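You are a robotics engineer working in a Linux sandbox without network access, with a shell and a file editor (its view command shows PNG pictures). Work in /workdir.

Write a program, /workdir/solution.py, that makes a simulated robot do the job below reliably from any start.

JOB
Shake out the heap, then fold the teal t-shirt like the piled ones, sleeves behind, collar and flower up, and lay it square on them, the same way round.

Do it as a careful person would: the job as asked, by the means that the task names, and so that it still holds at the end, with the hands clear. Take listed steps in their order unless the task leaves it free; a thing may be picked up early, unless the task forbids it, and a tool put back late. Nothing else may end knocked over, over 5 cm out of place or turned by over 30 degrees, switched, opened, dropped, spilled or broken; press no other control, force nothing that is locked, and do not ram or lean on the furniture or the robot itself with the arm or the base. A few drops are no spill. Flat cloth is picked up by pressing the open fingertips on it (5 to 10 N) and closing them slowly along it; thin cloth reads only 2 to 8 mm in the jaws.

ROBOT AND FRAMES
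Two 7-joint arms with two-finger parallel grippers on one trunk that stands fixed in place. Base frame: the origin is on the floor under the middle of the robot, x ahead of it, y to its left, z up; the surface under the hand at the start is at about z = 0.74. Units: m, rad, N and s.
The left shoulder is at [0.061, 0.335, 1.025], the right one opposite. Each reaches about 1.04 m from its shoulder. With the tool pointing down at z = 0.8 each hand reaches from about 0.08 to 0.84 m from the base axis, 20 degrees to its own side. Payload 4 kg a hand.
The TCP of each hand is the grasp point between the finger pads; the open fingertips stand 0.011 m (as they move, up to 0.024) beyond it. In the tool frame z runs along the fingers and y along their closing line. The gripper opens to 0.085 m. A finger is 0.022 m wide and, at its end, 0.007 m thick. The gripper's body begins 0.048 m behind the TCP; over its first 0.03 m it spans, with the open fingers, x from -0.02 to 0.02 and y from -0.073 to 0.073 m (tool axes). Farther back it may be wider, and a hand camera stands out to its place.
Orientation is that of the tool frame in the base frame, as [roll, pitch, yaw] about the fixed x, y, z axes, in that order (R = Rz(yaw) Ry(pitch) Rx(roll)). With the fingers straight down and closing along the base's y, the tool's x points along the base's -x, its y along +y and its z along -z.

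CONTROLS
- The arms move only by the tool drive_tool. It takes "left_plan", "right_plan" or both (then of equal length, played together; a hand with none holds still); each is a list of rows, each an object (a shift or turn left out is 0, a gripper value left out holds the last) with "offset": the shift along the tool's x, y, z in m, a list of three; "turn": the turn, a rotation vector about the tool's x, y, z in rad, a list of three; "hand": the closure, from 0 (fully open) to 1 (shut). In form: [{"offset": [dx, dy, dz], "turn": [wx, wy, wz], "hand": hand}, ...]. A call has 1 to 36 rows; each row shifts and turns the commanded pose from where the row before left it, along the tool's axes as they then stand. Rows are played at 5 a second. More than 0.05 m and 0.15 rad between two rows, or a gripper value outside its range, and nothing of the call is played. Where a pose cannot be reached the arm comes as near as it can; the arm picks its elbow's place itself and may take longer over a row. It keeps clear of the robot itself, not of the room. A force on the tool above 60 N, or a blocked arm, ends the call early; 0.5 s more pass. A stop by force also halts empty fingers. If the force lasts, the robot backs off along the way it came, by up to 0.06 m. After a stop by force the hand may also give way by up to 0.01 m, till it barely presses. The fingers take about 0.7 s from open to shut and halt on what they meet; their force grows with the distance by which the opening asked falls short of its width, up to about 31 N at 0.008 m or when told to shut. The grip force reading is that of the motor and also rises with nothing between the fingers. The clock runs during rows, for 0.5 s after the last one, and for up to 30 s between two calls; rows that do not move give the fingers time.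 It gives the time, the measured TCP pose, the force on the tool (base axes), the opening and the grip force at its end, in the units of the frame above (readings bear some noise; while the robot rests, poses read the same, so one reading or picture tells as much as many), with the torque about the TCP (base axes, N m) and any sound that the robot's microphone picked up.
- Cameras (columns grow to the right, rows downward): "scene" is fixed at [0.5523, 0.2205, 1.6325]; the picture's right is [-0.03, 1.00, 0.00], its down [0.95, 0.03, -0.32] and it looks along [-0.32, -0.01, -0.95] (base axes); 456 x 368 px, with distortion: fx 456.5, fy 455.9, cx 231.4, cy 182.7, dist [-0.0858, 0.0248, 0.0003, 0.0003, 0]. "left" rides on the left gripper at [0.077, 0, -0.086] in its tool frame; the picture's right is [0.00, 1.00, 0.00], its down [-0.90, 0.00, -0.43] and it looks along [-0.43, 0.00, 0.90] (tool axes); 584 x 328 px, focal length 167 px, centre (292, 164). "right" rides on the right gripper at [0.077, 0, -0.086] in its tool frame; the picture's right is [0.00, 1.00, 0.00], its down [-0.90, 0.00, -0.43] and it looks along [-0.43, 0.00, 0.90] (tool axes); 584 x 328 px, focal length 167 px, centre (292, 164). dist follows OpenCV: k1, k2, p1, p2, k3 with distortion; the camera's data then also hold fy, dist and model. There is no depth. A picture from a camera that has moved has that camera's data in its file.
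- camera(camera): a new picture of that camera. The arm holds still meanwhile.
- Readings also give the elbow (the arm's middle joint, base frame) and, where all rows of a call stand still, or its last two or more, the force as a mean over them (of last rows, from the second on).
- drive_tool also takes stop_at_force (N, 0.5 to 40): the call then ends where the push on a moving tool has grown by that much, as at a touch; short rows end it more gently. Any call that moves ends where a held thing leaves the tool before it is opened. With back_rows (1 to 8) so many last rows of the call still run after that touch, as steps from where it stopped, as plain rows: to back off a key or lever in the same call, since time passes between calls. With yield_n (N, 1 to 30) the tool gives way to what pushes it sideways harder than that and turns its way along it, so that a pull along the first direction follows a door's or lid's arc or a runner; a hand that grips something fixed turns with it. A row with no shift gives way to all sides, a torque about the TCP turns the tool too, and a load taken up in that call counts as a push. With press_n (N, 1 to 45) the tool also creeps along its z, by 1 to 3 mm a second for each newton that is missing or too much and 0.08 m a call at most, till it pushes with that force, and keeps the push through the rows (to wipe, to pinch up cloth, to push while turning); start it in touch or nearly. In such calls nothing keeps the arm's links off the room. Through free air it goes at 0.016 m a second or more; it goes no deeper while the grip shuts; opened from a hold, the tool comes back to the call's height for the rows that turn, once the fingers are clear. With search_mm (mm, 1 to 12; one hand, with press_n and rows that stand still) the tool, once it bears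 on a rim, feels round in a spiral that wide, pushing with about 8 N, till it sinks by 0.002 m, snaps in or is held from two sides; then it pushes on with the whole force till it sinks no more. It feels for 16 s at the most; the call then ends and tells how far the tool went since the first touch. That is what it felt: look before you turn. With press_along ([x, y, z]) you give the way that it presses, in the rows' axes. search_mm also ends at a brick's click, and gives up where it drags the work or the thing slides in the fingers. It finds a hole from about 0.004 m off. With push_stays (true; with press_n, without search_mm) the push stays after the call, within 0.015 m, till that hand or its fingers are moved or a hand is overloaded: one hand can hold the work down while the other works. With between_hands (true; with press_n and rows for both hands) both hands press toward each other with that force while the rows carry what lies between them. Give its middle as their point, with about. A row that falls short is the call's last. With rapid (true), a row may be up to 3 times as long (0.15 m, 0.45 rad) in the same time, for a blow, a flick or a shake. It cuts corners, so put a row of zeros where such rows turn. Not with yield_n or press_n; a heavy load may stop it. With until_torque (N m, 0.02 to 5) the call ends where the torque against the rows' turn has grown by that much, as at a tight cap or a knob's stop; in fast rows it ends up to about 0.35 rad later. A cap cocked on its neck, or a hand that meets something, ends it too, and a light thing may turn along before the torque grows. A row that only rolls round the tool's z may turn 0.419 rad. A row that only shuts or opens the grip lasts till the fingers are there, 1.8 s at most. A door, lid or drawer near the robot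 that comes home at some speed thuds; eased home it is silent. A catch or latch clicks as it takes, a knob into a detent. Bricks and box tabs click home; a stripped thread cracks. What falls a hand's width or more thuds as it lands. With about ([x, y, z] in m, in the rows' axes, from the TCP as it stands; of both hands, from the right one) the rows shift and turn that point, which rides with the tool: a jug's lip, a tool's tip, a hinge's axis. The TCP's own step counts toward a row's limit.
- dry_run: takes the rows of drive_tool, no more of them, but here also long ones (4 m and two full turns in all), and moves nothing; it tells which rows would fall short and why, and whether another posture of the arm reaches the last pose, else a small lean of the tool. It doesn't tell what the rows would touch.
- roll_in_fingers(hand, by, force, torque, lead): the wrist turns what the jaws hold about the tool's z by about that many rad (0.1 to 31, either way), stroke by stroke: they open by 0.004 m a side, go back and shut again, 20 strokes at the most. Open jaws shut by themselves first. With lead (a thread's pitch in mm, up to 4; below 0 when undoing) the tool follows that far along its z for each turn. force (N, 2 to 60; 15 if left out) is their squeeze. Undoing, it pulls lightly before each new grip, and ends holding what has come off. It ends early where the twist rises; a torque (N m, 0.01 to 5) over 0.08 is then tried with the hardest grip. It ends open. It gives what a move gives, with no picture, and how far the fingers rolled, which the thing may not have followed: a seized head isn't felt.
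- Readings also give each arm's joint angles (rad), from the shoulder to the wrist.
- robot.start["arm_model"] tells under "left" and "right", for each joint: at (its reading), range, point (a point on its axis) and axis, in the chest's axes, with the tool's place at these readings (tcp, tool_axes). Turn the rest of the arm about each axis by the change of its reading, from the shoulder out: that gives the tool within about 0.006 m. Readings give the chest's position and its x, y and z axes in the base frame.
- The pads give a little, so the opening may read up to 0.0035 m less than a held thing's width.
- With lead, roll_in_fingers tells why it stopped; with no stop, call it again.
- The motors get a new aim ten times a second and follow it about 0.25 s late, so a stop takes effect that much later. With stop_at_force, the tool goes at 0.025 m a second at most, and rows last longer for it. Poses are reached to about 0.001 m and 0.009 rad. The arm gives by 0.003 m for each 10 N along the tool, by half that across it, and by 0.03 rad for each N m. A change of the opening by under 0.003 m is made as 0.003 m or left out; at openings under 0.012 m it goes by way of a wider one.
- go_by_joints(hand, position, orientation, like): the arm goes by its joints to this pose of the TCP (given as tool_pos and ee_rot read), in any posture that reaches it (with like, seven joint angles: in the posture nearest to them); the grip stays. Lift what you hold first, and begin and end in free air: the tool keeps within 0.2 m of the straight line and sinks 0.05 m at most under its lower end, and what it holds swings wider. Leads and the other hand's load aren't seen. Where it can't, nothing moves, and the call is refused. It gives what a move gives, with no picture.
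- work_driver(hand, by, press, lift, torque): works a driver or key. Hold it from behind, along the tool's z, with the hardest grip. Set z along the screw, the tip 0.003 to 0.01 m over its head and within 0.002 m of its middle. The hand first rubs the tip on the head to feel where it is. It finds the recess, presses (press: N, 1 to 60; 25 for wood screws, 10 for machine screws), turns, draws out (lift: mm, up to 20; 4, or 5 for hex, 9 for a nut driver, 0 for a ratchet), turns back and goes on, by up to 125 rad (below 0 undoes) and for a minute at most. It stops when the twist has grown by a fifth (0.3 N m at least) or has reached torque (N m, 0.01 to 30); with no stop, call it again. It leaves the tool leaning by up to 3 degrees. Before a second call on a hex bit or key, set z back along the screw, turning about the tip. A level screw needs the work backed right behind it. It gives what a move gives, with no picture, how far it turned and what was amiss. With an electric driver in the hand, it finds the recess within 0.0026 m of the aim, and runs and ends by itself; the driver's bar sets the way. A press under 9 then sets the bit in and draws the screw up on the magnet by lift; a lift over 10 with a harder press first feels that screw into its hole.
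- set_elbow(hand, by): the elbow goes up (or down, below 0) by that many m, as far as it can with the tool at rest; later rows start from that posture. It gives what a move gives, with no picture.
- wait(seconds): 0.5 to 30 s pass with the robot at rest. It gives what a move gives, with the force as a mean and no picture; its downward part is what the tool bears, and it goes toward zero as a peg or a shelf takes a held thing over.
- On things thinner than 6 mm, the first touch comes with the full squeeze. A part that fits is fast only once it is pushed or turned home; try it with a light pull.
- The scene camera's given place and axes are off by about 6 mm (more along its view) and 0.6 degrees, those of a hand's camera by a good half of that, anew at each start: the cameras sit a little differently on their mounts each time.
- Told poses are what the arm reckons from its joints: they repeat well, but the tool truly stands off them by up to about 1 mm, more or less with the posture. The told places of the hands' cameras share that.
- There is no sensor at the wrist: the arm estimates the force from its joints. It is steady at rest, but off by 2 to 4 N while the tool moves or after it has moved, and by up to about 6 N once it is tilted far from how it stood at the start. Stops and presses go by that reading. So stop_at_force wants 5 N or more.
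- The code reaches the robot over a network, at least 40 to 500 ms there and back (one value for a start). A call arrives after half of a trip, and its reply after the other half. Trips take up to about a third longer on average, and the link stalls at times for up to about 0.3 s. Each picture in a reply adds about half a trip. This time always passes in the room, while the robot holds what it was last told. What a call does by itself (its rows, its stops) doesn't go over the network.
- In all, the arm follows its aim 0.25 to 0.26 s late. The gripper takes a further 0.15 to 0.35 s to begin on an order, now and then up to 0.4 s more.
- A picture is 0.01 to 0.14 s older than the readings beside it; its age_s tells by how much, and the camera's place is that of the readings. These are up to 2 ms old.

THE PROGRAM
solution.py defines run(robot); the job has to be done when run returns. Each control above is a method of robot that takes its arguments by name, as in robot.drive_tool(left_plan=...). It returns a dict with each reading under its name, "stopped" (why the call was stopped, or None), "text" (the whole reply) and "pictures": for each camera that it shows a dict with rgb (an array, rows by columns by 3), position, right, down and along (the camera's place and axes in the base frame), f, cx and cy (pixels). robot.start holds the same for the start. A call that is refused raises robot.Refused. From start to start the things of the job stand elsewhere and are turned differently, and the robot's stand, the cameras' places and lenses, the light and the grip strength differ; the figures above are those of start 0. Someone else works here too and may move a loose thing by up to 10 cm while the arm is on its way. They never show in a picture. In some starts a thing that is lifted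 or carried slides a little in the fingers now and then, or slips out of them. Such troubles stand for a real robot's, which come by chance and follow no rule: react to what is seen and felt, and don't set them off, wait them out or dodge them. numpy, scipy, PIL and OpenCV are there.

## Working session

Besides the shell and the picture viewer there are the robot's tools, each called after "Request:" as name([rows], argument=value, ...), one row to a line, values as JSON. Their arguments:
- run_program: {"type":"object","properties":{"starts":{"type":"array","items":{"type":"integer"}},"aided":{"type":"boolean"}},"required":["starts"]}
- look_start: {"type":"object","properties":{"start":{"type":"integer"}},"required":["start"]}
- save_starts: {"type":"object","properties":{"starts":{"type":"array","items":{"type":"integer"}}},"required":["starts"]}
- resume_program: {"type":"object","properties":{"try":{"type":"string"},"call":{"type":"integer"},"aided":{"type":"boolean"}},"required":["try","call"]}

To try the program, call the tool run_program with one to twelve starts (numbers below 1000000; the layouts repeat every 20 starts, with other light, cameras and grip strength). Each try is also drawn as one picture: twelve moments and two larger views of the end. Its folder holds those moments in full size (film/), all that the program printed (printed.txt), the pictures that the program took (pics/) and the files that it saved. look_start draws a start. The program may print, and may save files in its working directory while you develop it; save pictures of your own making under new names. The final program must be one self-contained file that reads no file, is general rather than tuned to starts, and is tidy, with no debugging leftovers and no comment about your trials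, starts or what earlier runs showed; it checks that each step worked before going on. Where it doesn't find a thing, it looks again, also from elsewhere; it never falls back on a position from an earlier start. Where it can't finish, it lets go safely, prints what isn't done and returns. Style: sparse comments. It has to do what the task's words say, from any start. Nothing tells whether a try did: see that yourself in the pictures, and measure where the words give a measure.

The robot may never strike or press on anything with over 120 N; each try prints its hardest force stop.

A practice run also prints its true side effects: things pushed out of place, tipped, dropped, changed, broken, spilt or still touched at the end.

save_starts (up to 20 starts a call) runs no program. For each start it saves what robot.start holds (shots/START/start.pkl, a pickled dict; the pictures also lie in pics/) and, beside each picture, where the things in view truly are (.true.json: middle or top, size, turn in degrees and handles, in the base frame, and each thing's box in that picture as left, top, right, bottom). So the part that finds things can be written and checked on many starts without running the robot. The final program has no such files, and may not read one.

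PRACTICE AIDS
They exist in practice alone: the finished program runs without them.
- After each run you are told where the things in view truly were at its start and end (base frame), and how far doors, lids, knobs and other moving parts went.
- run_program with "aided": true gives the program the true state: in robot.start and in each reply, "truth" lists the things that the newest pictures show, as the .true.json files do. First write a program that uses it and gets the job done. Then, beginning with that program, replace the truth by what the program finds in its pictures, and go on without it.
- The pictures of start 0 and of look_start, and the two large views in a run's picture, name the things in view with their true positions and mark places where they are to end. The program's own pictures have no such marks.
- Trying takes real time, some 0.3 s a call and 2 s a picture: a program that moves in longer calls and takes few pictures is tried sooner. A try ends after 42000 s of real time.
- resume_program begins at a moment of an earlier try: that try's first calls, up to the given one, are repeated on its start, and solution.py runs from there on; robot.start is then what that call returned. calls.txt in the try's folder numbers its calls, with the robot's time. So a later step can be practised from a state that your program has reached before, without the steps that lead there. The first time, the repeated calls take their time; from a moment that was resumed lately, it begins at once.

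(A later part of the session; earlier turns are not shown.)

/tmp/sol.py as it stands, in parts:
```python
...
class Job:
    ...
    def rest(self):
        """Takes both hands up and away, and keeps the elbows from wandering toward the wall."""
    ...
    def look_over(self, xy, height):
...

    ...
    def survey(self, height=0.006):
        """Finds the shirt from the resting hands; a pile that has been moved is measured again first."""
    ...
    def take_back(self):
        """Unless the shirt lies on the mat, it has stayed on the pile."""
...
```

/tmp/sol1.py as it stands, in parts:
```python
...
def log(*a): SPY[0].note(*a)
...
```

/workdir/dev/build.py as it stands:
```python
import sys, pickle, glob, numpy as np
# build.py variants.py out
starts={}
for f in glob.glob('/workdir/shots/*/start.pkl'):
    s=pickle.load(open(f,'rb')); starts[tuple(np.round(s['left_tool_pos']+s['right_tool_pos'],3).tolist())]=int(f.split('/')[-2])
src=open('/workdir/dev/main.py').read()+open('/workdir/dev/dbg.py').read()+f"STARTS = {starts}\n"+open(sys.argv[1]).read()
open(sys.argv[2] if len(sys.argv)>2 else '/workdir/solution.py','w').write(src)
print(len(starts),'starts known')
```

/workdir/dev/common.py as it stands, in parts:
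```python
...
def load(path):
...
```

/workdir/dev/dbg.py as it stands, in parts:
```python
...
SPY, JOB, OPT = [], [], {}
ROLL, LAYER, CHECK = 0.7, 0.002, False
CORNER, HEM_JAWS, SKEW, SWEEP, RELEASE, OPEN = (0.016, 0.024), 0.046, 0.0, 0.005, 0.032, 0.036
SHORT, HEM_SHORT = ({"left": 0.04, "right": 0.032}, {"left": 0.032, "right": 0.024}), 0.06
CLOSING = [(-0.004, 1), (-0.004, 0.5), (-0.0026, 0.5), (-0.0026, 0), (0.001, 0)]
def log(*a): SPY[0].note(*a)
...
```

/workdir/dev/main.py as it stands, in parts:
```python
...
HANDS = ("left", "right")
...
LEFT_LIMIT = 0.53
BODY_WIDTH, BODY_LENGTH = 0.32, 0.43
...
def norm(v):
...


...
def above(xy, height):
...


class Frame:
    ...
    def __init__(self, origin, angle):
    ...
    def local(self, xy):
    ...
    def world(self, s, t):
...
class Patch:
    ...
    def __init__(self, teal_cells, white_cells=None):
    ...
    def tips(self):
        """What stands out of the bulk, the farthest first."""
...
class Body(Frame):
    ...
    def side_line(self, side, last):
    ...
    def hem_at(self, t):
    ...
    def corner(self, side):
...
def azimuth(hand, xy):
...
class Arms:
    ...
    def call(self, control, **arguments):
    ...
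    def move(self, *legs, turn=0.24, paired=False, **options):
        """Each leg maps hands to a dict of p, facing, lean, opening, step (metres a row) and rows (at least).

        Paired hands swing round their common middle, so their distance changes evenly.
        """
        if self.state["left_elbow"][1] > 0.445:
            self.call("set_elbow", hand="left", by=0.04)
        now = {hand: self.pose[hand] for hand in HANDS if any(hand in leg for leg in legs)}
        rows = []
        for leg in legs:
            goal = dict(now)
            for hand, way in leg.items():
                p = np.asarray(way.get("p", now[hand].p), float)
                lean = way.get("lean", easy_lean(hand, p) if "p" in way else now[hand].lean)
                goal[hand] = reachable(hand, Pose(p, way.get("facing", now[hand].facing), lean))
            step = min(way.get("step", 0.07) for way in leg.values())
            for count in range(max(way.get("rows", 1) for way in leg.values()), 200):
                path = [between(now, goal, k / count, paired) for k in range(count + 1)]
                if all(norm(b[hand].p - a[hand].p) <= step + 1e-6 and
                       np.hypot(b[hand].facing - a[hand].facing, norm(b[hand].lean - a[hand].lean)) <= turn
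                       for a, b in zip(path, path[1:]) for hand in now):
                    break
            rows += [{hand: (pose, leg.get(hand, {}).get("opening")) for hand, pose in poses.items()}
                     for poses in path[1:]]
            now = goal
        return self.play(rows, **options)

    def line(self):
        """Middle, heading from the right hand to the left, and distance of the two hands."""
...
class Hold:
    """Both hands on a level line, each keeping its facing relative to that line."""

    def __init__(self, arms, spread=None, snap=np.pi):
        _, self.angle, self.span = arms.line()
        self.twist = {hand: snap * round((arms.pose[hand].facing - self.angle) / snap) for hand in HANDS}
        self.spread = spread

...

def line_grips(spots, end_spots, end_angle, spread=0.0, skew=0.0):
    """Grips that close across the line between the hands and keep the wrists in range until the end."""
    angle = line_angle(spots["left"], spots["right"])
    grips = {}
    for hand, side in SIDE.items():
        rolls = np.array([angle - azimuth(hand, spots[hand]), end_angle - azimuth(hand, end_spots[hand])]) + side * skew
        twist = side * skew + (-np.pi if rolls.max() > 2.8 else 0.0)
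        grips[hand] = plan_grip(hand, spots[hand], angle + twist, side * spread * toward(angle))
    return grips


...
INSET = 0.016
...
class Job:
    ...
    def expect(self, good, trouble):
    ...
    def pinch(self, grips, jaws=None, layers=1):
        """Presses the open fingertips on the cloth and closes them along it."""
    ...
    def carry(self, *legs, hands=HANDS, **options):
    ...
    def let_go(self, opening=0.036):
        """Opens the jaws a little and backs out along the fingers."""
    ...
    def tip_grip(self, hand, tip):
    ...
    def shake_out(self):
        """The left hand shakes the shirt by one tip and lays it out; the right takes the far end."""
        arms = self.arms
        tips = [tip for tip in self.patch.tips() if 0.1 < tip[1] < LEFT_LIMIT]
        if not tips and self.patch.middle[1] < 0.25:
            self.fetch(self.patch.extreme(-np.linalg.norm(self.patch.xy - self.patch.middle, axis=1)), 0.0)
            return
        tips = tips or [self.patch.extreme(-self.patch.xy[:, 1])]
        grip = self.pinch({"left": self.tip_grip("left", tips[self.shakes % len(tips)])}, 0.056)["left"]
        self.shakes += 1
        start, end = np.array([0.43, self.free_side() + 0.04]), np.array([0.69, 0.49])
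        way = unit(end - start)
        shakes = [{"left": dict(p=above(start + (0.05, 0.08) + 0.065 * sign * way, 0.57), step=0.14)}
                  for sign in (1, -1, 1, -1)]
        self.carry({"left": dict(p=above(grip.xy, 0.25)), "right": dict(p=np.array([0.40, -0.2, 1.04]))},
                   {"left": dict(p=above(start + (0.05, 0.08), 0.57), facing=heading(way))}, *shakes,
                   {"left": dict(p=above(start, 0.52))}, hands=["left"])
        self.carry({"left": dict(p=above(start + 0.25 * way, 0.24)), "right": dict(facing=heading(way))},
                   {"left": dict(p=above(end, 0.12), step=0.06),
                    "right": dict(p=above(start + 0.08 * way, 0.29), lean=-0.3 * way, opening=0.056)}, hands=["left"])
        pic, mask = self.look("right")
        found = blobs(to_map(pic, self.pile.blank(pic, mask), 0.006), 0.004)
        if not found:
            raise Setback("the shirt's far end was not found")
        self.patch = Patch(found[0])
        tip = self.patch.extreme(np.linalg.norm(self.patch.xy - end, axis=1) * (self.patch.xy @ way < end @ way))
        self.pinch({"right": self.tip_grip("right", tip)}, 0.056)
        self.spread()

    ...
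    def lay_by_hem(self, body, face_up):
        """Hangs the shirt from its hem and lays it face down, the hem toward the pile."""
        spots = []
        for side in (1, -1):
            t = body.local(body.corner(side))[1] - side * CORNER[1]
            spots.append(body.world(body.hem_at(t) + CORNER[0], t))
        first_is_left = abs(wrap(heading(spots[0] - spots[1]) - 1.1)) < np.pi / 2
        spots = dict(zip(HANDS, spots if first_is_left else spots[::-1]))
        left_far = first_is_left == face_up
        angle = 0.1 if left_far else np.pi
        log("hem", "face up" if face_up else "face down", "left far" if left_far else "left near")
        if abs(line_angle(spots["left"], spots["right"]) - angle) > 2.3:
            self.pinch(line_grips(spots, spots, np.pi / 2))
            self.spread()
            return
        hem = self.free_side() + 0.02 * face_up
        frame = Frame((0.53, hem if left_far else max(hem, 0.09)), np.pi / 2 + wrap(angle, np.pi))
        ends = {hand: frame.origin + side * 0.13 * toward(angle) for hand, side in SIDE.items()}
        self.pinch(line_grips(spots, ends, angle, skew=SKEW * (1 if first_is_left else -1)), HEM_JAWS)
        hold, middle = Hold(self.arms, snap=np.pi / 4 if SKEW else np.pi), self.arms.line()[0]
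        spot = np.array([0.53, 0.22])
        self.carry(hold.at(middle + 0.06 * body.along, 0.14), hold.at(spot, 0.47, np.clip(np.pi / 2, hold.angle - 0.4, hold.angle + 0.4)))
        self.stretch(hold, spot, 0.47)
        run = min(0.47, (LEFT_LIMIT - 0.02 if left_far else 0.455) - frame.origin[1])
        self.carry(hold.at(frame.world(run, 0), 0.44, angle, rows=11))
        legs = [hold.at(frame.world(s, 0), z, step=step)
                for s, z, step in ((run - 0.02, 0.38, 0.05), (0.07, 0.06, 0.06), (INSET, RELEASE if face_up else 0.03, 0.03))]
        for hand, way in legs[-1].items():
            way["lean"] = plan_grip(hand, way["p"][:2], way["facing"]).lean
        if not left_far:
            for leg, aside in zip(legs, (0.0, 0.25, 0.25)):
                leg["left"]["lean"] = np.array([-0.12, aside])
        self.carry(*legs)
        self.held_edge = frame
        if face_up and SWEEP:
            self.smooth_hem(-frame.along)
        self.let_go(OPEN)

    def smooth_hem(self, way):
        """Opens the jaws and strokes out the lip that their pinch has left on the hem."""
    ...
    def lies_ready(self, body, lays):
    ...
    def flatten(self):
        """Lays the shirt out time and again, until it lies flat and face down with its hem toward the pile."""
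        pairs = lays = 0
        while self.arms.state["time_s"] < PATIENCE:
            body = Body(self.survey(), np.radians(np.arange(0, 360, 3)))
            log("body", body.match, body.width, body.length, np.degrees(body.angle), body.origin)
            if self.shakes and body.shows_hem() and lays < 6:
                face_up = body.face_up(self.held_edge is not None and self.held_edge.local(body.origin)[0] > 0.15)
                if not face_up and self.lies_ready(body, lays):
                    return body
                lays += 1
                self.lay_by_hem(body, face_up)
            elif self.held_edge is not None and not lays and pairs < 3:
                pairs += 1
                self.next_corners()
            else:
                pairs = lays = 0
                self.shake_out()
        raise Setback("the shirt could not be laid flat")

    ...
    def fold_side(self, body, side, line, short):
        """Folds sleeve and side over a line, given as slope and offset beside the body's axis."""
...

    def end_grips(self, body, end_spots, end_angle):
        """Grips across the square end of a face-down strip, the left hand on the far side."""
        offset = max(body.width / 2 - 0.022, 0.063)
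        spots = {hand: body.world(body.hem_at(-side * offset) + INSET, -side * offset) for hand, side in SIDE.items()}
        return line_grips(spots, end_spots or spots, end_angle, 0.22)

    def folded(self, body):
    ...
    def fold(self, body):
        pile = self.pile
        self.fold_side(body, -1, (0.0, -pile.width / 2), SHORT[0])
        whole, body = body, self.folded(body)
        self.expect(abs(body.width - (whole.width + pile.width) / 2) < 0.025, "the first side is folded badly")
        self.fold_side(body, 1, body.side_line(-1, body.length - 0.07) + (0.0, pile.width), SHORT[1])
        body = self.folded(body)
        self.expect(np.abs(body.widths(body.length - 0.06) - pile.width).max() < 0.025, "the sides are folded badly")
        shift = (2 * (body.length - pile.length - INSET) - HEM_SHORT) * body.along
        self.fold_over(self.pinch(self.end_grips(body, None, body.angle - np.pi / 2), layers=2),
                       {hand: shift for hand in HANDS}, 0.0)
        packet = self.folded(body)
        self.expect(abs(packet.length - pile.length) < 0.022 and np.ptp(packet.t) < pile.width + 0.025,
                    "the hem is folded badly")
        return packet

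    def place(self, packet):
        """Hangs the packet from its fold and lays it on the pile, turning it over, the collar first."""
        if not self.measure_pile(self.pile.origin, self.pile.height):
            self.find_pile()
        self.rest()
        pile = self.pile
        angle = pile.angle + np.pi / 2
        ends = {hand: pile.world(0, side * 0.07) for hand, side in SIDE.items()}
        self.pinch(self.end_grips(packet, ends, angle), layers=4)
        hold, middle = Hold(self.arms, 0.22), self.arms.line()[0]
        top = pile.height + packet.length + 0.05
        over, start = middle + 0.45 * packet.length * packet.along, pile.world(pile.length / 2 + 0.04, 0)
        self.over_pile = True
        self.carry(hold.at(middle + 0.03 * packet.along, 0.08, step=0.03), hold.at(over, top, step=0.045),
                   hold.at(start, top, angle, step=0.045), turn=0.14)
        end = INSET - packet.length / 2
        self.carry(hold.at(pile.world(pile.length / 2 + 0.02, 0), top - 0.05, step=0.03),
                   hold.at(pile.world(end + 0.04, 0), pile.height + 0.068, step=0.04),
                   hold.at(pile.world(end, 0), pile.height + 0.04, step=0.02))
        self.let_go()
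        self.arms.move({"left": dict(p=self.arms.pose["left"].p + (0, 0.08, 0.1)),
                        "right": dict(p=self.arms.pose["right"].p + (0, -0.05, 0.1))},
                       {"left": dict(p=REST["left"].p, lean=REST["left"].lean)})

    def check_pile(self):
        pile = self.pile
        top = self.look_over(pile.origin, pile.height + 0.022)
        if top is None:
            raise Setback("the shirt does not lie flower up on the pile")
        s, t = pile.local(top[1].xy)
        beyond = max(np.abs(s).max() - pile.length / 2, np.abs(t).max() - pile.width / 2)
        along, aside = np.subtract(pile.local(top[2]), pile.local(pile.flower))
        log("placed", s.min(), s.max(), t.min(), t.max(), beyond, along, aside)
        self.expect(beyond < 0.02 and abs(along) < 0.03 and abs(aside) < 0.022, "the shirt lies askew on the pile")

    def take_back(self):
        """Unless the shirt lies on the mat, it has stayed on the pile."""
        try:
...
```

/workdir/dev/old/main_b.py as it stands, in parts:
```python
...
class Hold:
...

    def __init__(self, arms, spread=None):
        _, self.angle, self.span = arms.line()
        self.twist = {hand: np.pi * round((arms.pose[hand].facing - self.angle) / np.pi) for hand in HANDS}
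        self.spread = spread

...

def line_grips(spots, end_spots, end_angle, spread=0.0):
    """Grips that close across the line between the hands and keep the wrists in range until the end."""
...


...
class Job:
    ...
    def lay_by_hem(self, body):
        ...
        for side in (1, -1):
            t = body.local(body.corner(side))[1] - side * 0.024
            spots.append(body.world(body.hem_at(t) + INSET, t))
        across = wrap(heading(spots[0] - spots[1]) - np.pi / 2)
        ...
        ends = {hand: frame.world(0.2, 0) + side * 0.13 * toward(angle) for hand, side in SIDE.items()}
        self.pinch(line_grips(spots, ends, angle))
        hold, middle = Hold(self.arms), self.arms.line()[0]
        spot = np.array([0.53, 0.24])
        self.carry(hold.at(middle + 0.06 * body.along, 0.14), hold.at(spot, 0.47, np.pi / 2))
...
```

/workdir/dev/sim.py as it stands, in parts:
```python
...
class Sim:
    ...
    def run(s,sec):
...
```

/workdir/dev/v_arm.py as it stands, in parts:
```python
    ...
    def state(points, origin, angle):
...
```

View /tmp/a.png

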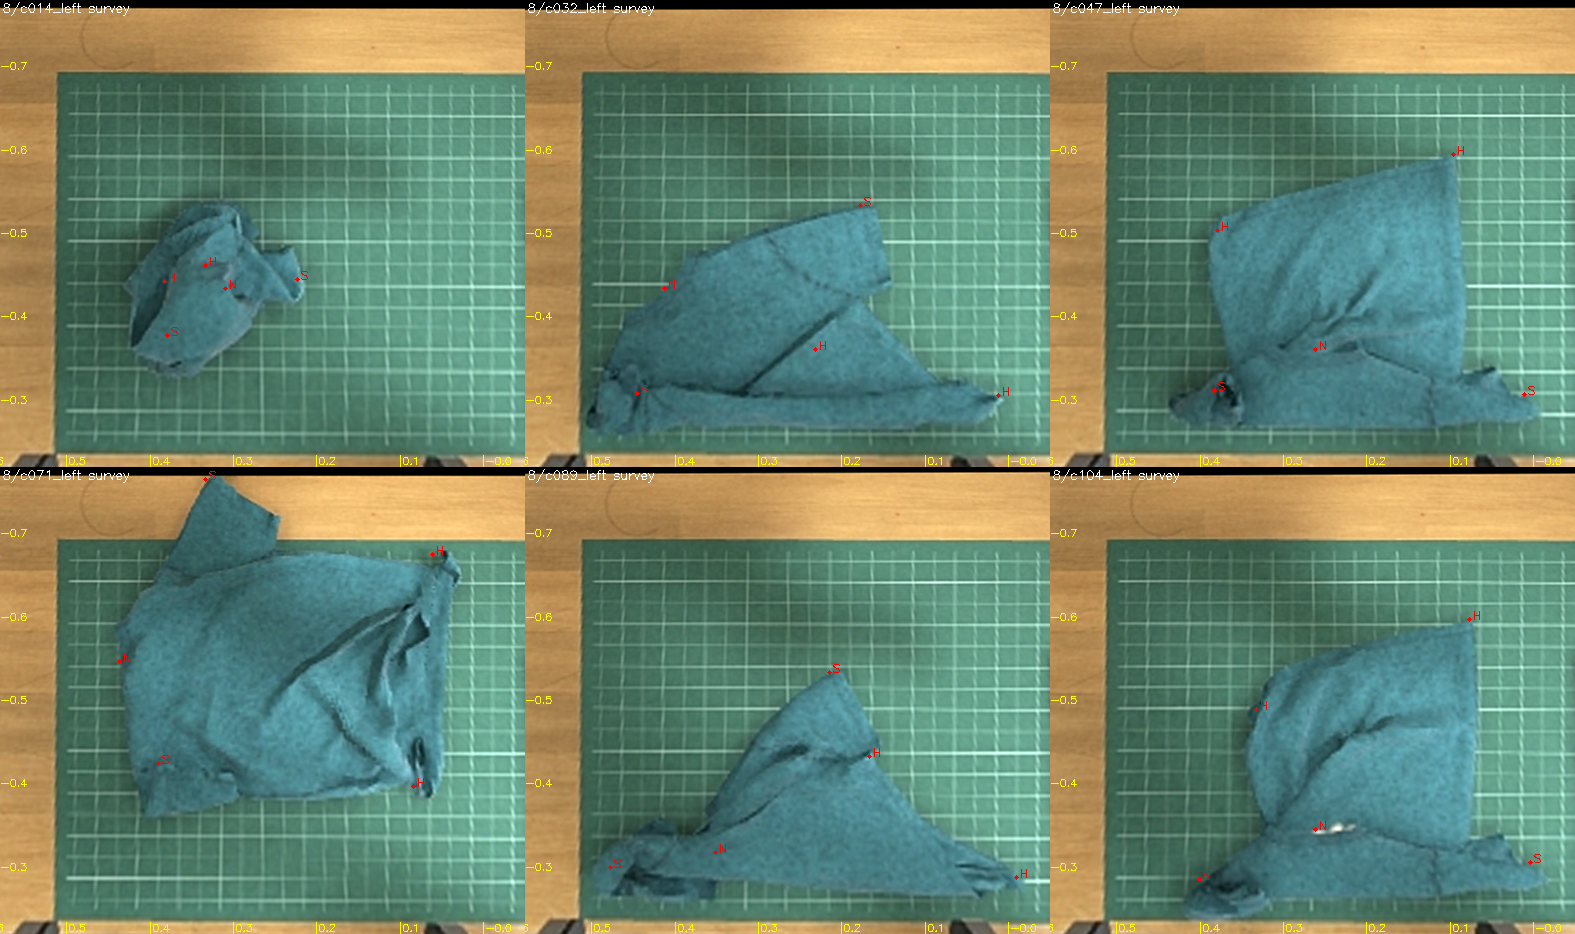

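```bash
cd /workdir && cat > dev/hh.py <<'EOF'
import sys,re,numpy as np
for d in sys.argv[1:]:
    print('==',d); L=open(d+'/log.txt').read().split('\n'); last=None
    i0=max(i for i,l in enumerate(L) if l.startswith('# ready'))
    for l in L[i0:]:
        m=re.match(r'(\d+) t=(\S+) rt=\S+ \[(.*?)\] camera (\w+) own=(\[\[.*?\]\]) neck=(\[.*?\]) open=(\S+) top=(\S+)',l)
        if m:
            o=np.array(eval(m[5]))
            if last is not None and np.abs(o-last).max()<0.003: continue
            last=o; print(m[1],m[3][-28:].ljust(28),'HH %.3f SS %.3f'%(np.linalg.norm(o[0]-o[1]),np.linalg.norm(o[2]-o[3])),o[0],o[1],m[6],m[8])
EOF
python3 dev/hh.py runs/009_start{2,5,12,13}
```

```text
== runs/009_start2
94 fold_side/pinch/drift        HH 0.311 SS 0.331 [0.687 0.033 0.749] [0.378 0.002 0.752] [0.482, 0.435, 0.742] 0.773
97 fold/fold_side/pinch         HH 0.281 SS 0.337 [0.677 0.035 0.753] [0.398 0.003 0.752] [0.501, 0.435, 0.742] 0.77
100 fold/fold_side/fold_over     HH 0.228 SS 0.248 [0.625 0.029 0.771] [0.399 0.003 0.752] [0.5, 0.436, 0.742] 0.782
106 fold/folded/survey           HH 0.210 SS 0.235 [0.608 0.02  0.756] [0.399 0.003 0.752] [0.5, 0.436, 0.742] 0.782
113 fold/fold_side/pinch         HH 0.177 SS 0.216 [0.591 0.018 0.756] [0.414 0.007 0.751] [0.483, 0.434, 0.742] 0.783
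116 fold/fold_side/fold_over     HH 0.103 SS 0.119 [0.591 0.017 0.756] [0.489 0.019 0.771] [0.483, 0.434, 0.742] 0.786
122 fold/folded/survey           HH 0.087 SS 0.101 [0.591 0.017 0.756] [0.504 0.021 0.757] [0.483, 0.434, 0.742] 0.783
128 fold/pinch                   HH 0.088 SS 0.099 [0.603 0.017 0.757] [0.516 0.012 0.765] [0.487, 0.418, 0.742] 0.783
131 fold/fold_over               HH 0.089 SS 0.089 [0.549 0.32  0.779] [0.461 0.334 0.784] [0.488, 0.419, 0.742] 0.786
135 fold/folded/survey           HH 0.062 SS 0.088 [0.533 0.37  0.771] [0.472 0.358 0.765] [0.491, 0.417, 0.742] 0.793
144 place/pinch                  HH 0.072 SS 0.093 [0.541 0.36  0.766] [0.47  0.348 0.767] [0.498, 0.411, 0.742] 0.79
147 place                        HH 0.074 SS 0.109 [ 0.572 -0.26   0.893] [ 0.572 -0.334  0.894] [0.614, -0.293, 0.818] 1.07
148 place                        HH 0.079 SS 0.110 [ 0.565 -0.254  0.895] [ 0.57  -0.333  0.894] [0.623, -0.291, 0.818] 1.07
150 place                        HH 0.085 SS 0.100 [ 0.481 -0.258  0.794] [ 0.473 -0.343  0.798] [0.564, -0.289, 0.789] 0.824
== runs/009_start5
79 fold_side/pinch/drift        HH 0.299 SS 0.355 [0.68  0.097 0.756] [0.382 0.077 0.754] [0.497, 0.498, 0.745] 0.768
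82 fold/fold_side/pinch         HH 0.272 SS 0.368 [0.676 0.096 0.766] [0.405 0.075 0.754] [0.513, 0.5, 0.744] 0.77
85 fold/fold_side/fold_over     HH 0.210 SS 0.280 [0.613 0.091 0.78 ] [0.405 0.075 0.754] [0.511, 0.501, 0.744] 0.784
91 fold/folded/survey           HH 0.197 SS 0.263 [0.601 0.09  0.756] [0.405 0.075 0.754] [0.511, 0.501, 0.744] 0.778
97 fold/fold_side/pinch         HH 0.170 SS 0.240 [0.584 0.088 0.755] [0.414 0.076 0.754] [0.507, 0.499, 0.744] 0.776
100 fold/fold_side/fold_over     HH 0.104 SS 0.090 [0.585 0.088 0.755] [0.482 0.081 0.77 ] [0.504, 0.497, 0.744] 0.785
106 fold/folded/survey           HH 0.084 SS 0.078 [0.585 0.088 0.755] [0.501 0.083 0.757] [0.504, 0.497, 0.744] 0.777
112 fold/pinch                   HH 0.110 SS 0.078 [0.598 0.085 0.768] [0.488 0.084 0.778] [0.509, 0.485, 0.744] 0.778
115 fold/fold_over               HH 0.115 SS 0.074 [0.581 0.379 0.775] [0.468 0.391 0.79 ] [0.511, 0.486, 0.744] 0.79
119 fold/folded/survey           HH 0.117 SS 0.076 [0.582 0.416 0.779] [0.467 0.428 0.762] [0.512, 0.485, 0.744] 0.795
128 place/pinch                  HH 0.115 SS 0.076 [0.582 0.408 0.769] [0.467 0.416 0.763] [0.51, 0.477, 0.743] 0.788
131 place                        HH 0.141 SS 0.046 [ 0.598 -0.101  0.89 ] [ 0.575 -0.24   0.889] [0.62, -0.191, 0.806] 1.065
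134 place                        HH 0.159 SS 0.044 [ 0.489 -0.06   0.8  ] [ 0.456 -0.216  0.797] [0.568, -0.164, 0.792] 0.824
== runs/009_start12
56 fold_side/pinch/drift        HH 0.302 SS 0.422 [0.69  0.051 0.756] [0.388 0.055 0.755] [0.537, 0.464, 0.744] 0.771
59 fold/fold_side/pinch         HH 0.274 SS 0.402 [0.678 0.051 0.755] [0.404 0.05  0.755] [0.54, 0.463, 0.747] 0.772
62 fold/fold_side/fold_over     HH 0.221 SS 0.238 [0.623 0.049 0.774] [0.403 0.05  0.755] [0.539, 0.461, 0.745] 0.78
68 fold/folded/survey           HH 0.207 SS 0.245 [0.61  0.047 0.751] [0.403 0.05  0.755] [0.539, 0.462, 0.745] 0.779
74 fold/fold_side/pinch         HH 0.188 SS 0.230 [0.593 0.044 0.752] [0.405 0.049 0.76 ] [0.536, 0.457, 0.746] 0.779
77 fold/fold_side/fold_over     HH 0.103 SS 0.059 [0.594 0.044 0.752] [0.495 0.056 0.776] [0.536, 0.457, 0.744] 0.792
83 fold/folded/survey           HH 0.086 SS 0.032 [0.594 0.044 0.752] [0.509 0.055 0.758] [0.536, 0.457, 0.744] 0.78
89 fold/pinch                   HH 0.097 SS 0.032 [0.599 0.042 0.764] [0.502 0.041 0.77 ] [0.536, 0.446, 0.744] 0.779
92 fold/fold_over               HH 0.098 SS 0.032 [0.588 0.337 0.778] [0.492 0.348 0.794] [0.538, 0.446, 0.744] 0.794
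96 fold/folded/survey           HH 0.097 SS 0.032 [0.59 0.36 0.79] [0.504 0.395 0.761] [0.538, 0.447, 0.745] 0.79
105 place/pinch                  HH 0.095 SS 0.033 [0.592 0.364 0.782] [0.502 0.383 0.759] [0.543, 0.443, 0.745] 0.785
108 place                        HH 0.097 SS 0.040 [ 0.589 -0.12   0.904] [ 0.581 -0.216  0.915] [0.606, -0.194, 0.812] 1.077
109 place                        HH 0.098 SS 0.040 [ 0.586 -0.12   0.905] [ 0.579 -0.217  0.915] [0.606, -0.195, 0.812] 1.077
111 place                        HH 0.142 SS 0.060 [ 0.475 -0.087  0.794] [ 0.437 -0.223  0.808] [0.568, -0.186, 0.792] 0.835
116 check_pile/look_over         HH 0.141 SS 0.059 [ 0.476 -0.087  0.793] [ 0.44  -0.223  0.806] [0.569, -0.186, 0.792] 0.829
== runs/009_start13
89 fold_side/pinch/drift        HH 0.296 SS 0.428 [0.686 0.049 0.753] [0.39  0.045 0.758] [0.524, 0.459, 0.743] 0.771
92 fold/fold_side/pinch         HH 0.264 SS 0.416 [0.673 0.043 0.75 ] [0.409 0.04  0.759] [0.541, 0.455, 0.742] 0.772
95 fold/fold_side/fold_over     HH 0.211 SS 0.220 [0.62  0.041 0.77 ] [0.409 0.04  0.758] [0.539, 0.456, 0.742] 0.784
101 fold/folded/survey           HH 0.196 SS 0.205 [0.605 0.038 0.761] [0.409 0.04  0.758] [0.539, 0.456, 0.742] 0.772
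107 fold/fold_side/pinch         HH 0.174 SS 0.179 [0.585 0.035 0.761] [0.411 0.039 0.759] [0.532, 0.453, 0.742] 0.77
110 fold/fold_side/fold_over     HH 0.117 SS 0.030 [0.586 0.035 0.761] [0.47  0.037 0.777] [0.533, 0.453, 0.742] 0.795
116 fold/folded/survey           HH 0.103 SS 0.033 [0.586 0.035 0.761] [0.483 0.037 0.767] [0.533, 0.453, 0.742] 0.777
122 fold/pinch                   HH 0.110 SS 0.034 [0.588 0.035 0.764] [0.479 0.029 0.754] [0.529, 0.437, 0.742] 0.774
125 fold/fold_over               HH 0.107 SS 0.030 [0.588 0.348 0.776] [0.481 0.346 0.77 ] [0.53, 0.437, 0.742] 0.78
129 fold/folded/survey           HH 0.097 SS 0.031 [0.581 0.374 0.757] [0.485 0.367 0.768] [0.535, 0.431, 0.742] 0.783
138 place/pinch                  HH 0.104 SS 0.031 [0.588 0.359 0.755] [0.485 0.358 0.766] [0.535, 0.424, 0.742] 0.785
141 place                        HH 0.164 SS 0.023 [ 0.601 -0.066  0.892] [ 0.603 -0.23   0.894] [0.633, -0.173, 0.812] 1.066
144 place                        HH 0.227 SS 0.034 [ 0.479 -0.04   0.751] [ 0.476 -0.259  0.809] [0.588, -0.162, 0.792] 0.826
149 check_pile/look_over         HH 0.226 SS 0.034 [ 0.479 -0.039  0.751] [ 0.479 -0.258  0.808] [0.588, -0.162, 0.791] 0.826
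```

```bash
cd /workdir/dev && cp main.py old/main_c.py && python3 - <<'EOF'
s=open('main.py').read()
def rep(a,b,n=1):
    global s
    assert s.count(a)==n,(s.count(a),a)
    s=s.replace(a,b)
rep('''        if self.state["left_elbow"][1] > 0.445:
            self.call("set_elbow", hand="left", by=0.04)
''','')
rep('''    def __init__(self, arms, spread=None, snap=np.pi):''','''    def __init__(self, arms, spread=None):''')
rep('''{hand: snap * round((arms.pose[hand].facing - self.angle) / snap) for hand in HANDS}''','''{hand: np.pi * round((arms.pose[hand].facing - self.angle) / np.pi) for hand in HANDS}''')
rep('''def line_grips(spots, end_spots, end_angle, spread=0.0, skew=0.0):''','''def line_grips(spots, end_spots, end_angle, spread=0.0):''')
rep('''        rolls = np.array([angle - azimuth(hand, spots[hand]), end_angle - azimuth(hand, end_spots[hand])]) + side * skew
        twist = side * skew + (-np.pi if rolls.max() > 2.8 else 0.0)
''','''        roll = max(angle - azimuth(hand, spots[hand]), end_angle - azimuth(hand, end_spots[hand]))
        twist = -np.pi if roll > 2.8 else 0.0
''')
rep('''        self.pinch(line_grips(spots, ends, angle, skew=SKEW * (1 if first_is_left else -1)), HEM_JAWS)
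        hold, middle = Hold(self.arms, snap=np.pi / 4 if SKEW else np.pi), self.arms.line()[0]
''','''        self.pinch(line_grips(spots, ends, angle))
        hold, middle = Hold(self.arms), self.arms.line()[0]
''')
rep('''            t = body.local(body.corner(side))[1] - side * CORNER[1]
            spots.append(body.world(body.hem_at(t) + CORNER[0], t))''','''            t = body.local(body.corner(side))[1] - side * 0.024
            spots.append(body.world(body.hem_at(t) + INSET, t))''')
rep('''(INSET, RELEASE if face_up else 0.03, 0.03))]''','''(INSET, 0.031, 0.03))]''')
rep('''        if face_up and SWEEP:
            self.smooth_hem(-frame.along)
        self.let_go(OPEN)''','''        if face_up:
            self.smooth_hem(-frame.along)
        self.let_go()''')
rep('''        tips = [tip for tip in self.patch.tips() if 0.1 < tip[1] < LEFT_LIMIT]''','''        tips = [tip for tip in self.patch.tips() if 0.02 < tip[1] < LEFT_LIMIT]''')
rep('''        grip = self.pinch({"left": self.tip_grip("left", tips[self.shakes % len(tips)])}, 0.056)["left"]
''','''        trailed = [tip for tip in tips if self.held_edge and self.held_edge.local(tip)[0] > 0.08]
        tip = trailed[0] if trailed else tips[self.shakes % len(tips)]
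        arms.move({"right": dict(p=np.array([0.40, -0.2, 1.04]))})
        grip = self.pinch({"left": self.tip_grip("left", tip)}, 0.056)["left"]
''')
rep('''        self.carry({"left": dict(p=above(grip.xy, 0.25)), "right": dict(p=np.array([0.40, -0.2, 1.04]))},
''','''        self.carry({"left": dict(p=above(grip.xy, 0.25))},
''')
rep('''                if not face_up and self.lies_ready(body, lays):''','''                if not face_up and self.lies_ready(body, lays) and lays >= LEAST_LAYS:''')
rep('''    def end_grips(self, body, end_spots, end_angle):''','''    def end_grips(self, body, end_spots, end_angle, inset=INSET):''')
rep('''body.hem_at(-side * offset) + INSET, -side * offset)''','''body.hem_at(-side * offset) + inset, -side * offset)''')
rep('''        pile = self.pile
        self.fold_side(body, -1, (0.0, -pile.width / 2), SHORT[0])
        whole, body = body, self.folded(body)
        self.expect(abs(body.width - (whole.width + pile.width) / 2) < 0.025, "the first side is folded badly")
        self.fold_side(body, 1, body.side_line(-1, body.length - 0.07) + (0.0, pile.width), SHORT[1])
        body = self.folded(body)
        self.expect(np.abs(body.widths(body.length - 0.06) - pile.width).max() < 0.025, "the sides are folded badly")
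''','''        """The strip narrows toward the hem: deep flaps stay shut there when the packet hangs."""
        pile = self.pile
        strip = np.array([TAPER / BODY_LENGTH, pile.width - 0.002 - TAPER])
        self.fold_side(body, -1, -strip / 2, SHORT[0])
        whole, body = body, self.folded(body)
        self.expect(abs(2 * body.width - whole.width - np.polyval(strip, 0.08)) < 0.04, "the first side is folded badly")
        self.fold_side(body, 1, body.side_line(-1, body.length - 0.07) + strip, SHORT[1])
        body = self.folded(body)
        widths = body.widths(body.length - 0.06) - pile.width
        self.expect(-0.04 < widths.min() and -0.02 < widths.max() < 0.02, "the sides are folded badly")
''')
rep('''        self.expect(abs(packet.length - pile.length) < 0.022 and np.ptp(packet.t) < pile.width + 0.025,''','''        self.expect(abs(packet.length - pile.length) < 0.02 and np.ptp(packet.t) < pile.width + 0.022,''')
rep('''        self.pinch(self.end_grips(packet, ends, angle), layers=4)''','''        self.pinch(self.end_grips(packet, ends, angle, PLACE[0]), PLACE[1], layers=4)''')
rep('''        end = INSET - packet.length / 2''','''        end = PLACE[0] + 0.002 - packet.length / 2''')
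rep('''        beyond = max(np.abs(s).max() - pile.length / 2, np.abs(t).max() - pile.width / 2)
        along, aside = np.subtract(pile.local(top[2]), pile.local(pile.flower))
        log("placed", s.min(), s.max(), t.min(), t.max(), beyond, along, aside)
        self.expect(beyond < 0.02 and abs(along) < 0.03 and abs(aside) < 0.022, "the shirt lies askew on the pile")
''','''        beyond = max(np.abs(s).max() - pile.length / 2, np.abs(t).max() - pile.width / 2)
        excess = max(np.ptp(s) - pile.length, np.ptp(t) - pile.width)
        along, aside = np.subtract(pile.local(top[2]), pile.local(pile.flower))
        log("placed", s.min(), s.max(), t.min(), t.max(), beyond, excess, along, aside)
        self.expect(beyond < 0.022 and excess < 0.025 and abs(along) < 0.04 and abs(aside) < 0.022,
                    "the shirt lies askew on the pile")
''')
open('main.py','w').write(s)
d=open('dbg.py').read()
a=d.index('ROLL, LAYER'); b=d.index('CLOSING =')
d=d[:a]+'''ROLL, LAYER, CHECK = 0.7, 0.002, False
SWEEP, TAPER, PLACE, LEAST_LAYS = 0.004, 0.02, (0.016, 0.046), 0
SHORT, HEM_SHORT = ({"left": 0.032, "right": 0.022}, {"left": 0.018, "right": 0.018}), 0.04
'''+d[b:]
open('dbg.py','w').write(d)
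EOF
cat v1.py; sed -n 1,30p sim.py
```

```text
def flat_main(job):
    job.shakes = 1
    return job.run()
VARIANTS = {"all": {"main": flat_main, "PATIENCE": 50}, 1: dict(SKEW=np.pi / 4, CORNER=(0.017, 0.015), HEM_JAWS=0.05)}
"""My own rough cloth simulator + stand-in robot, for testing program logic only."""
import sys, os, pickle, json, time, importlib.util, traceback
os.environ['OMP_NUM_THREADS']='1'; os.environ['OPENBLAS_NUM_THREADS']='1'
import numpy as np, cv2, scipy.sparse as sp
cv2.setNumThreads(1)
from scipy.spatial import Delaunay, cKDTree
from scipy.spatial.transform import Rotation as Rot
Z=0.74
HALF=[(0.16,0),(0.16,0.255),(0.185,0.235),(0.235,0.32),(0.16,0.395),(0.05,0.43),(0.025,0.42)]
POLY=np.array(HALF+[(-x,y) for x,y in HALF[::-1]])
def cross(a,b): return np.stack([a[:,1]*b[:,2]-a[:,2]*b[:,1],a[:,2]*b[:,0]-a[:,0]*b[:,2],a[:,0]*b[:,1]-a[:,1]*b[:,0]],1)
def dot(a,b): return np.einsum('ij,ij->i',a,b)
class Cloth:
    def __init__(s,rng,h=0.022,bend=float(os.environ.get('BEND',0.017))):
        pts=[]
        for a,b in zip(POLY,np.roll(POLY,-1,0)):
            n=max(1,int(round(np.linalg.norm(b-a)/h))); pts+=[a+(b-a)*i/n for i in range(n)]
        P=POLY.astype('f4')
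        for j,x in enumerate(np.arange(-12,13)*h*0.866):
            for y in np.arange(0,0.45,h)+(j%2)*h/2:
                if cv2.pointPolygonTest(P,(float(x),float(y)),True)>0.55*h: pts.append((x,y))
        s.uv=uv=np.array(pts); T=Delaunay(uv).simplices
        e1=uv[T[:,1]]-uv[T[:,0]]; e2=uv[T[:,2]]-uv[T[:,0]]; A=(e1[:,0]*e2[:,1]-e1[:,1]*e2[:,0])/2
        keep=np.array([cv2.pointPolygonTest(P,tuple(map(float,c)),True)>0.002 for c in uv[T].mean(1)])&(np.abs(A)>2e-5)
        T=np.where((A>0)[:,None],T,T[:,::-1])[keep]; s.T=T; n=s.n=len(uv)
        ed={}
        for t in T:
            for k in range(3): ed.setdefault(tuple(sorted((t[k],t[(k+1)%3]))),[]).append(t[(k+2)%3])
        E=np.array(list(ed)); m=len(E); s.L=np.linalg.norm(uv[E[:,0]]-uv[E[:,1]],axis=1)
        s.D=sp.csr_matrix((np.tile([1.,-1.],m),E.ravel(),np.arange(m+1)*2),shape=(m,n)); s.Dt=s.D.T.tocsr()
```

Request:
save_starts(starts=[110,111,115,116,117,118])

```text
shots/110: start.pkl, pics/000_scene.true.json, pics/000_right.true.json, pics/000_left.true.json
shots/111: start.pkl, pics/000_scene.true.json, pics/000_right.true.json, pics/000_left.true.json
shots/115: start.pkl, pics/000_scene.true.json, pics/000_right.true.json, pics/000_left.true.json
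shots/116: start.pkl, pics/000_scene.true.json, pics/000_right.true.json, pics/000_left.true.json
shots/117: start.pkl, pics/000_scene.true.json, pics/000_right.true.json, pics/000_left.true.json
shots/118: start.pkl, pics/000_scene.true.json, pics/000_right.true.json, pics/000_left.true.json
```

```bash
cd /workdir && python3 - <<'EOF'
import pickle,json,numpy as np
for n in (110,111,115,116,117,118):
    for k in (n,n%20):
        s=pickle.load(open(f'shots/{k}/start.pkl','rb'))
        t=json.load(open(f'shots/{k}/pics/000_scene.true.json'))
        t=t if isinstance(t,list) else t.get('things',t)
        print(k,np.round(s['left_tool_pos'],3),np.round(s['right_tool_pos'],3),[(x['name'][:8],np.round(x.get('centre',x.get('top',[0])),3).tolist()) for x in t if 'teal' in x['name'] or 'folded' in x['name']][:2])
EOF
```

```text
110 [0.422 0.463 1.114] [0.374 0.038 0.985] [('teal t-s', [0.435, 0.313, 0.775]), ('folded t', [0.446, -0.183, 0.78])]
10 [0.382 0.496 1.114] [0.376 0.03  1.008] [('teal t-s', [0.435, 0.313, 0.775]), ('folded t', [0.446, -0.183, 0.78])]
111 [0.436 0.451 1.073] [0.372 0.054 1.009] [('teal t-s', [0.435, 0.313, 0.775]), ('folded t', [0.42, -0.208, 0.78])]
11 [0.396 0.472 1.115] [0.374 0.04  1.062] [('teal t-s', [0.435, 0.313, 0.775]), ('folded t', [0.42, -0.208, 0.78])]
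115 [0.362 0.512 1.064] [0.374 0.045 1.072] [('teal t-s', [0.435, 0.313, 0.775]), ('folded t', [0.439, -0.164, 0.78])]
15 [0.457 0.493 1.036] [0.374 0.043 1.099] [('teal t-s', [0.435, 0.313, 0.775]), ('folded t', [0.439, -0.164, 0.78])]
116 [0.333 0.498 1.086] [0.371 0.064 1.009] [('teal t-s', [0.438, 0.335, 0.772]), ('folded t', [0.43, -0.159, 0.78])]
16 [0.328 0.504 1.01 ] [0.376 0.013 1.098] [('teal t-s', [0.438, 0.335, 0.772]), ('folded t', [0.43, -0.159, 0.78])]
117 [0.4   0.483 1.112] [0.451 0.089 1.058] [('teal t-s', [0.438, 0.335, 0.772]), ('folded t', [0.433, -0.221, 0.78])]
17 [0.452 0.511 1.046] [0.376 0.    1.004] [('teal t-s', [0.438, 0.335, 0.772]), ('folded t', [0.433, -0.221, 0.78])]
118 [0.387 0.455 1.114] [0.372 0.056 0.985] [('teal t-s', [0.435, 0.339, 0.775]), ('folded t', [0.422, -0.186, 0.78])]
18 [0.482 0.51  1.046] [0.373 0.05  1.027] [('teal t-s', [0.435, 0.339, 0.775]), ('folded t', [0.422, -0.186, 0.78])]
```

```bash
cd /workdir/dev && cat > v4.py <<'EOF'
def fetch_test(job):
    trouble = job.run()
    log("FETCH TEST", trouble)
    job.take_back()
    job.survey()
    job.look_over(job.pile.origin, job.pile.height)
    job.rest()
SMALL = dict(PLACE=(0.011, 0.04))
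VARIANTS = {"all": dict(real=9000), 110: dict(main=fetch_test), 111: dict(SMALL, LEAST_LAYS=2), 115: dict(SMALL, TAPER=0.03, main=fetch_test),
            116: dict(), 117: dict(SMALL, main=fetch_test), 118: dict(TAPER=0.03)}
EOF
cat > v1.py <<'EOF'
def flat_main(job):
    job.shakes = 1
    t = job.run()
    job.take_back(); job.survey()
    return t
VARIANTS = {"all": {"main": flat_main, "PATIENCE": 50}}
EOF
python3 build.py v1.py /tmp/sol.py && mkdir -p /tmp/s1 && cd /tmp/s1 && rm -f log.txt && (time SOL=/tmp/sol.py INIT=flat timeout 550 python3 /workdir/dev/sim.py 3) 2>&1 | tail -8; ls -t /tmp | head -3; find /tmp /workdir/dev -name log.txt -mmin -10
```

```text
26 starts known
  WARN t=56.9 hands near 0.10
  WARN t=57.5 hands near 0.12
end: the shirt could not be laid flat
seed 3 t=83 awake=25 real=18 edges(mm) near -70 far 216 right -428 left 669 top -8 neck [0.168 0.751]

real	0m18.634s
user	0m17.122s
sys	0m0.488s
sim
s1
sol.py
/tmp/sim/start3/log.txtfind: ‘/tmp/bash_tool_43a5377a-fc2c-4e8c-980e-97dc813e6a8c’: Permission denied
```

```bash
cd /workdir/dev && grep '^#' /tmp/sim/start3/log.txt | cut -c1-150 | head -20; sed -i 's/"PATIENCE": 50/"PATIENCE": 50/' v1.py; cd /tmp/s1; (time SOL=/tmp/sol.py INIT=flat ANG=90 timeout 550 python3 /workdir/dev/sim.py 4) 2>&1 | tail -8;  grep '^#' /tmp/sim/start4/log.txt | cut -c1-150 | head -30; grep -n "ANG" /workdir/dev/sim.py
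```

```text
# options 3 {'main': <function flat_main at 0x7f8e8193f4c0>, 'PATIENCE': 50}
# pile [0.4, -0.27] 1.612 0.23 0.182 0.051
# pile seen [-0.001, -0.0]
# body 0.989 0.311 0.42 95.258 [0.548, 0.103]
# petals 1110 0.235 0.342 0.42 False
# hem face up left near
# drift left [-0.0, -0.0] 0.017
# drift right [-0.012, -0.002] 0.026
# stretched 0.25 0.294
# pile seen [-0.001, 0.0]
# body 0.97 0.311 0.401 -1.043 [0.281, 0.155]
# petals 0 0 0 0.401 False
# ready? 0.401 0.31 0.004
# hem face down left near
# drift left [-0.01, -0.006] 0.02
# drift right [-0.01, -0.002] 0.039
# stretched 0.236 0.256
# setback the shirt could not be laid flat
# pile seen [-0.001, -0.0]
# pile seen [-0.001, -0.0]
end: the shirt could not be laid flat
seed 4 t=70 awake=28 real=19 edges(mm) near -16 far 158 right -304 left 544 top -9 neck [0.028 0.623]

real	0m19.946s
user	0m18.522s
sys	0m0.486s
# options 4 {'main': <function flat_main at 0x7f8a509c34c0>, 'PATIENCE': 50}
# pile [0.466, -0.221] 6.296 0.231 0.182 0.047
# pile seen [-0.001, -0.0]
# body 0.987 0.312 0.421 211.806 [0.691, 0.405]
# petals 19 0.414 0.425 0.421 False
# ready? 0.421 0.308 0.008
# hem face down left far
# drift left [-0.002, 0.006] 0.018
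# drift right [-0.0, -0.002] 0.016
# stretched 0.27 0.287
# pile seen [-0.001, -0.0]
# body 0.946 0.293 0.42 100.579 [0.526, 0.014]
# petals 12 0.418 0.423 0.42 False
# ready? 0.42 0.279 0.064
# hem face down left far
# drift left [0.004, -0.0] 0.02
# drift right [-0.0, 0.002] 0.035
# stretched 0.221 0.238
# setback the shirt could not be laid flat
# pile seen [-0.001, -0.001]
# pile seen [-0.001, -0.001]
# END the shirt could not be laid flat
100:            a=rng.uniform(-0.1,0.1)+float(os.environ.get('ANG',0)); R=Rot.from_euler('z',a).as_matrix()@np.diag([1,1,1] if seed%2 else [-1,1,-1])
```

```bash
cd /tmp/s1; (time SOL=/tmp/sol.py INIT=flat ANG=0 timeout 550 python3 /workdir/dev/sim.py 6) 2>&1 | tail -8;  grep '^#' /tmp/sim/start6/log.txt | cut -c1-190 | grep -v drift | head -30
```

```text
end: the shirt does not lie flower up on the pile
seed 6 t=134 awake=36 real=37 edges(mm) near 1 far -72 right -429 left 375 top 13 neck [-0.02   0.355]

real	0m37.943s
user	0m35.003s
sys	0m0.732s
# options 6 {'main': <function flat_main at 0x7fda474234c0>, 'PATIENCE': 50}
# pile [0.437, -0.25] -9.66 0.23 0.181 0.052
# pile seen [-0.0, 0.0]
# body 0.993 0.308 0.415 90.0 [0.525, 0.107]
# petals 0 0 0 0.415 False
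# ready? 0.415 0.306 0.0
# side -1 {left: [0.313, -0.196], right: [0.021, -0.137]} {left: [-0.185, 0.0], right: [-0.092, 0.0]}
# pile seen [-0.0, 0.0]
# folded 0.986 0.224 0.405 90.0 [0.497, 0.109] [0.222, 0.222, 0.222, 0.222, 0.222, 0.222, 0.222, 0.26, 0.278, 0.294, 0.282, 0.246]
# side 1 {left: [0.307, 0.156], right: [0.019, 0.095]} {left: [0.169, 0.0], right: [0.074, 0.0]}
# pile seen [-0.0, 0.0]
# folded 0.961 0.16 0.405 89.894 [0.517, 0.111] [0.16, 0.156, 0.158, 0.158, 0.158, 0.158, 0.158, 0.158, 0.158, 0.158, 0.158, 0.156]
# check failed the sides are folded badly
# pile seen [-0.0, 0.0]
# folded 0.957 0.162 0.217 91.836 [0.518, 0.292] [0.163, 0.164, 0.164, 0.161, 0.161, 0.161]
# pile [0.437, -0.25] -8.966 0.228 0.182 0.052
# setback the shirt does not lie flower up on the pile
# pile seen None
# pile seen [-0.0, 0.0]
# END the shirt does not lie flower up on the pile
```

```bash
cd /workdir/dev && python3 build.py v4.py
```

```text
26 starts known
```

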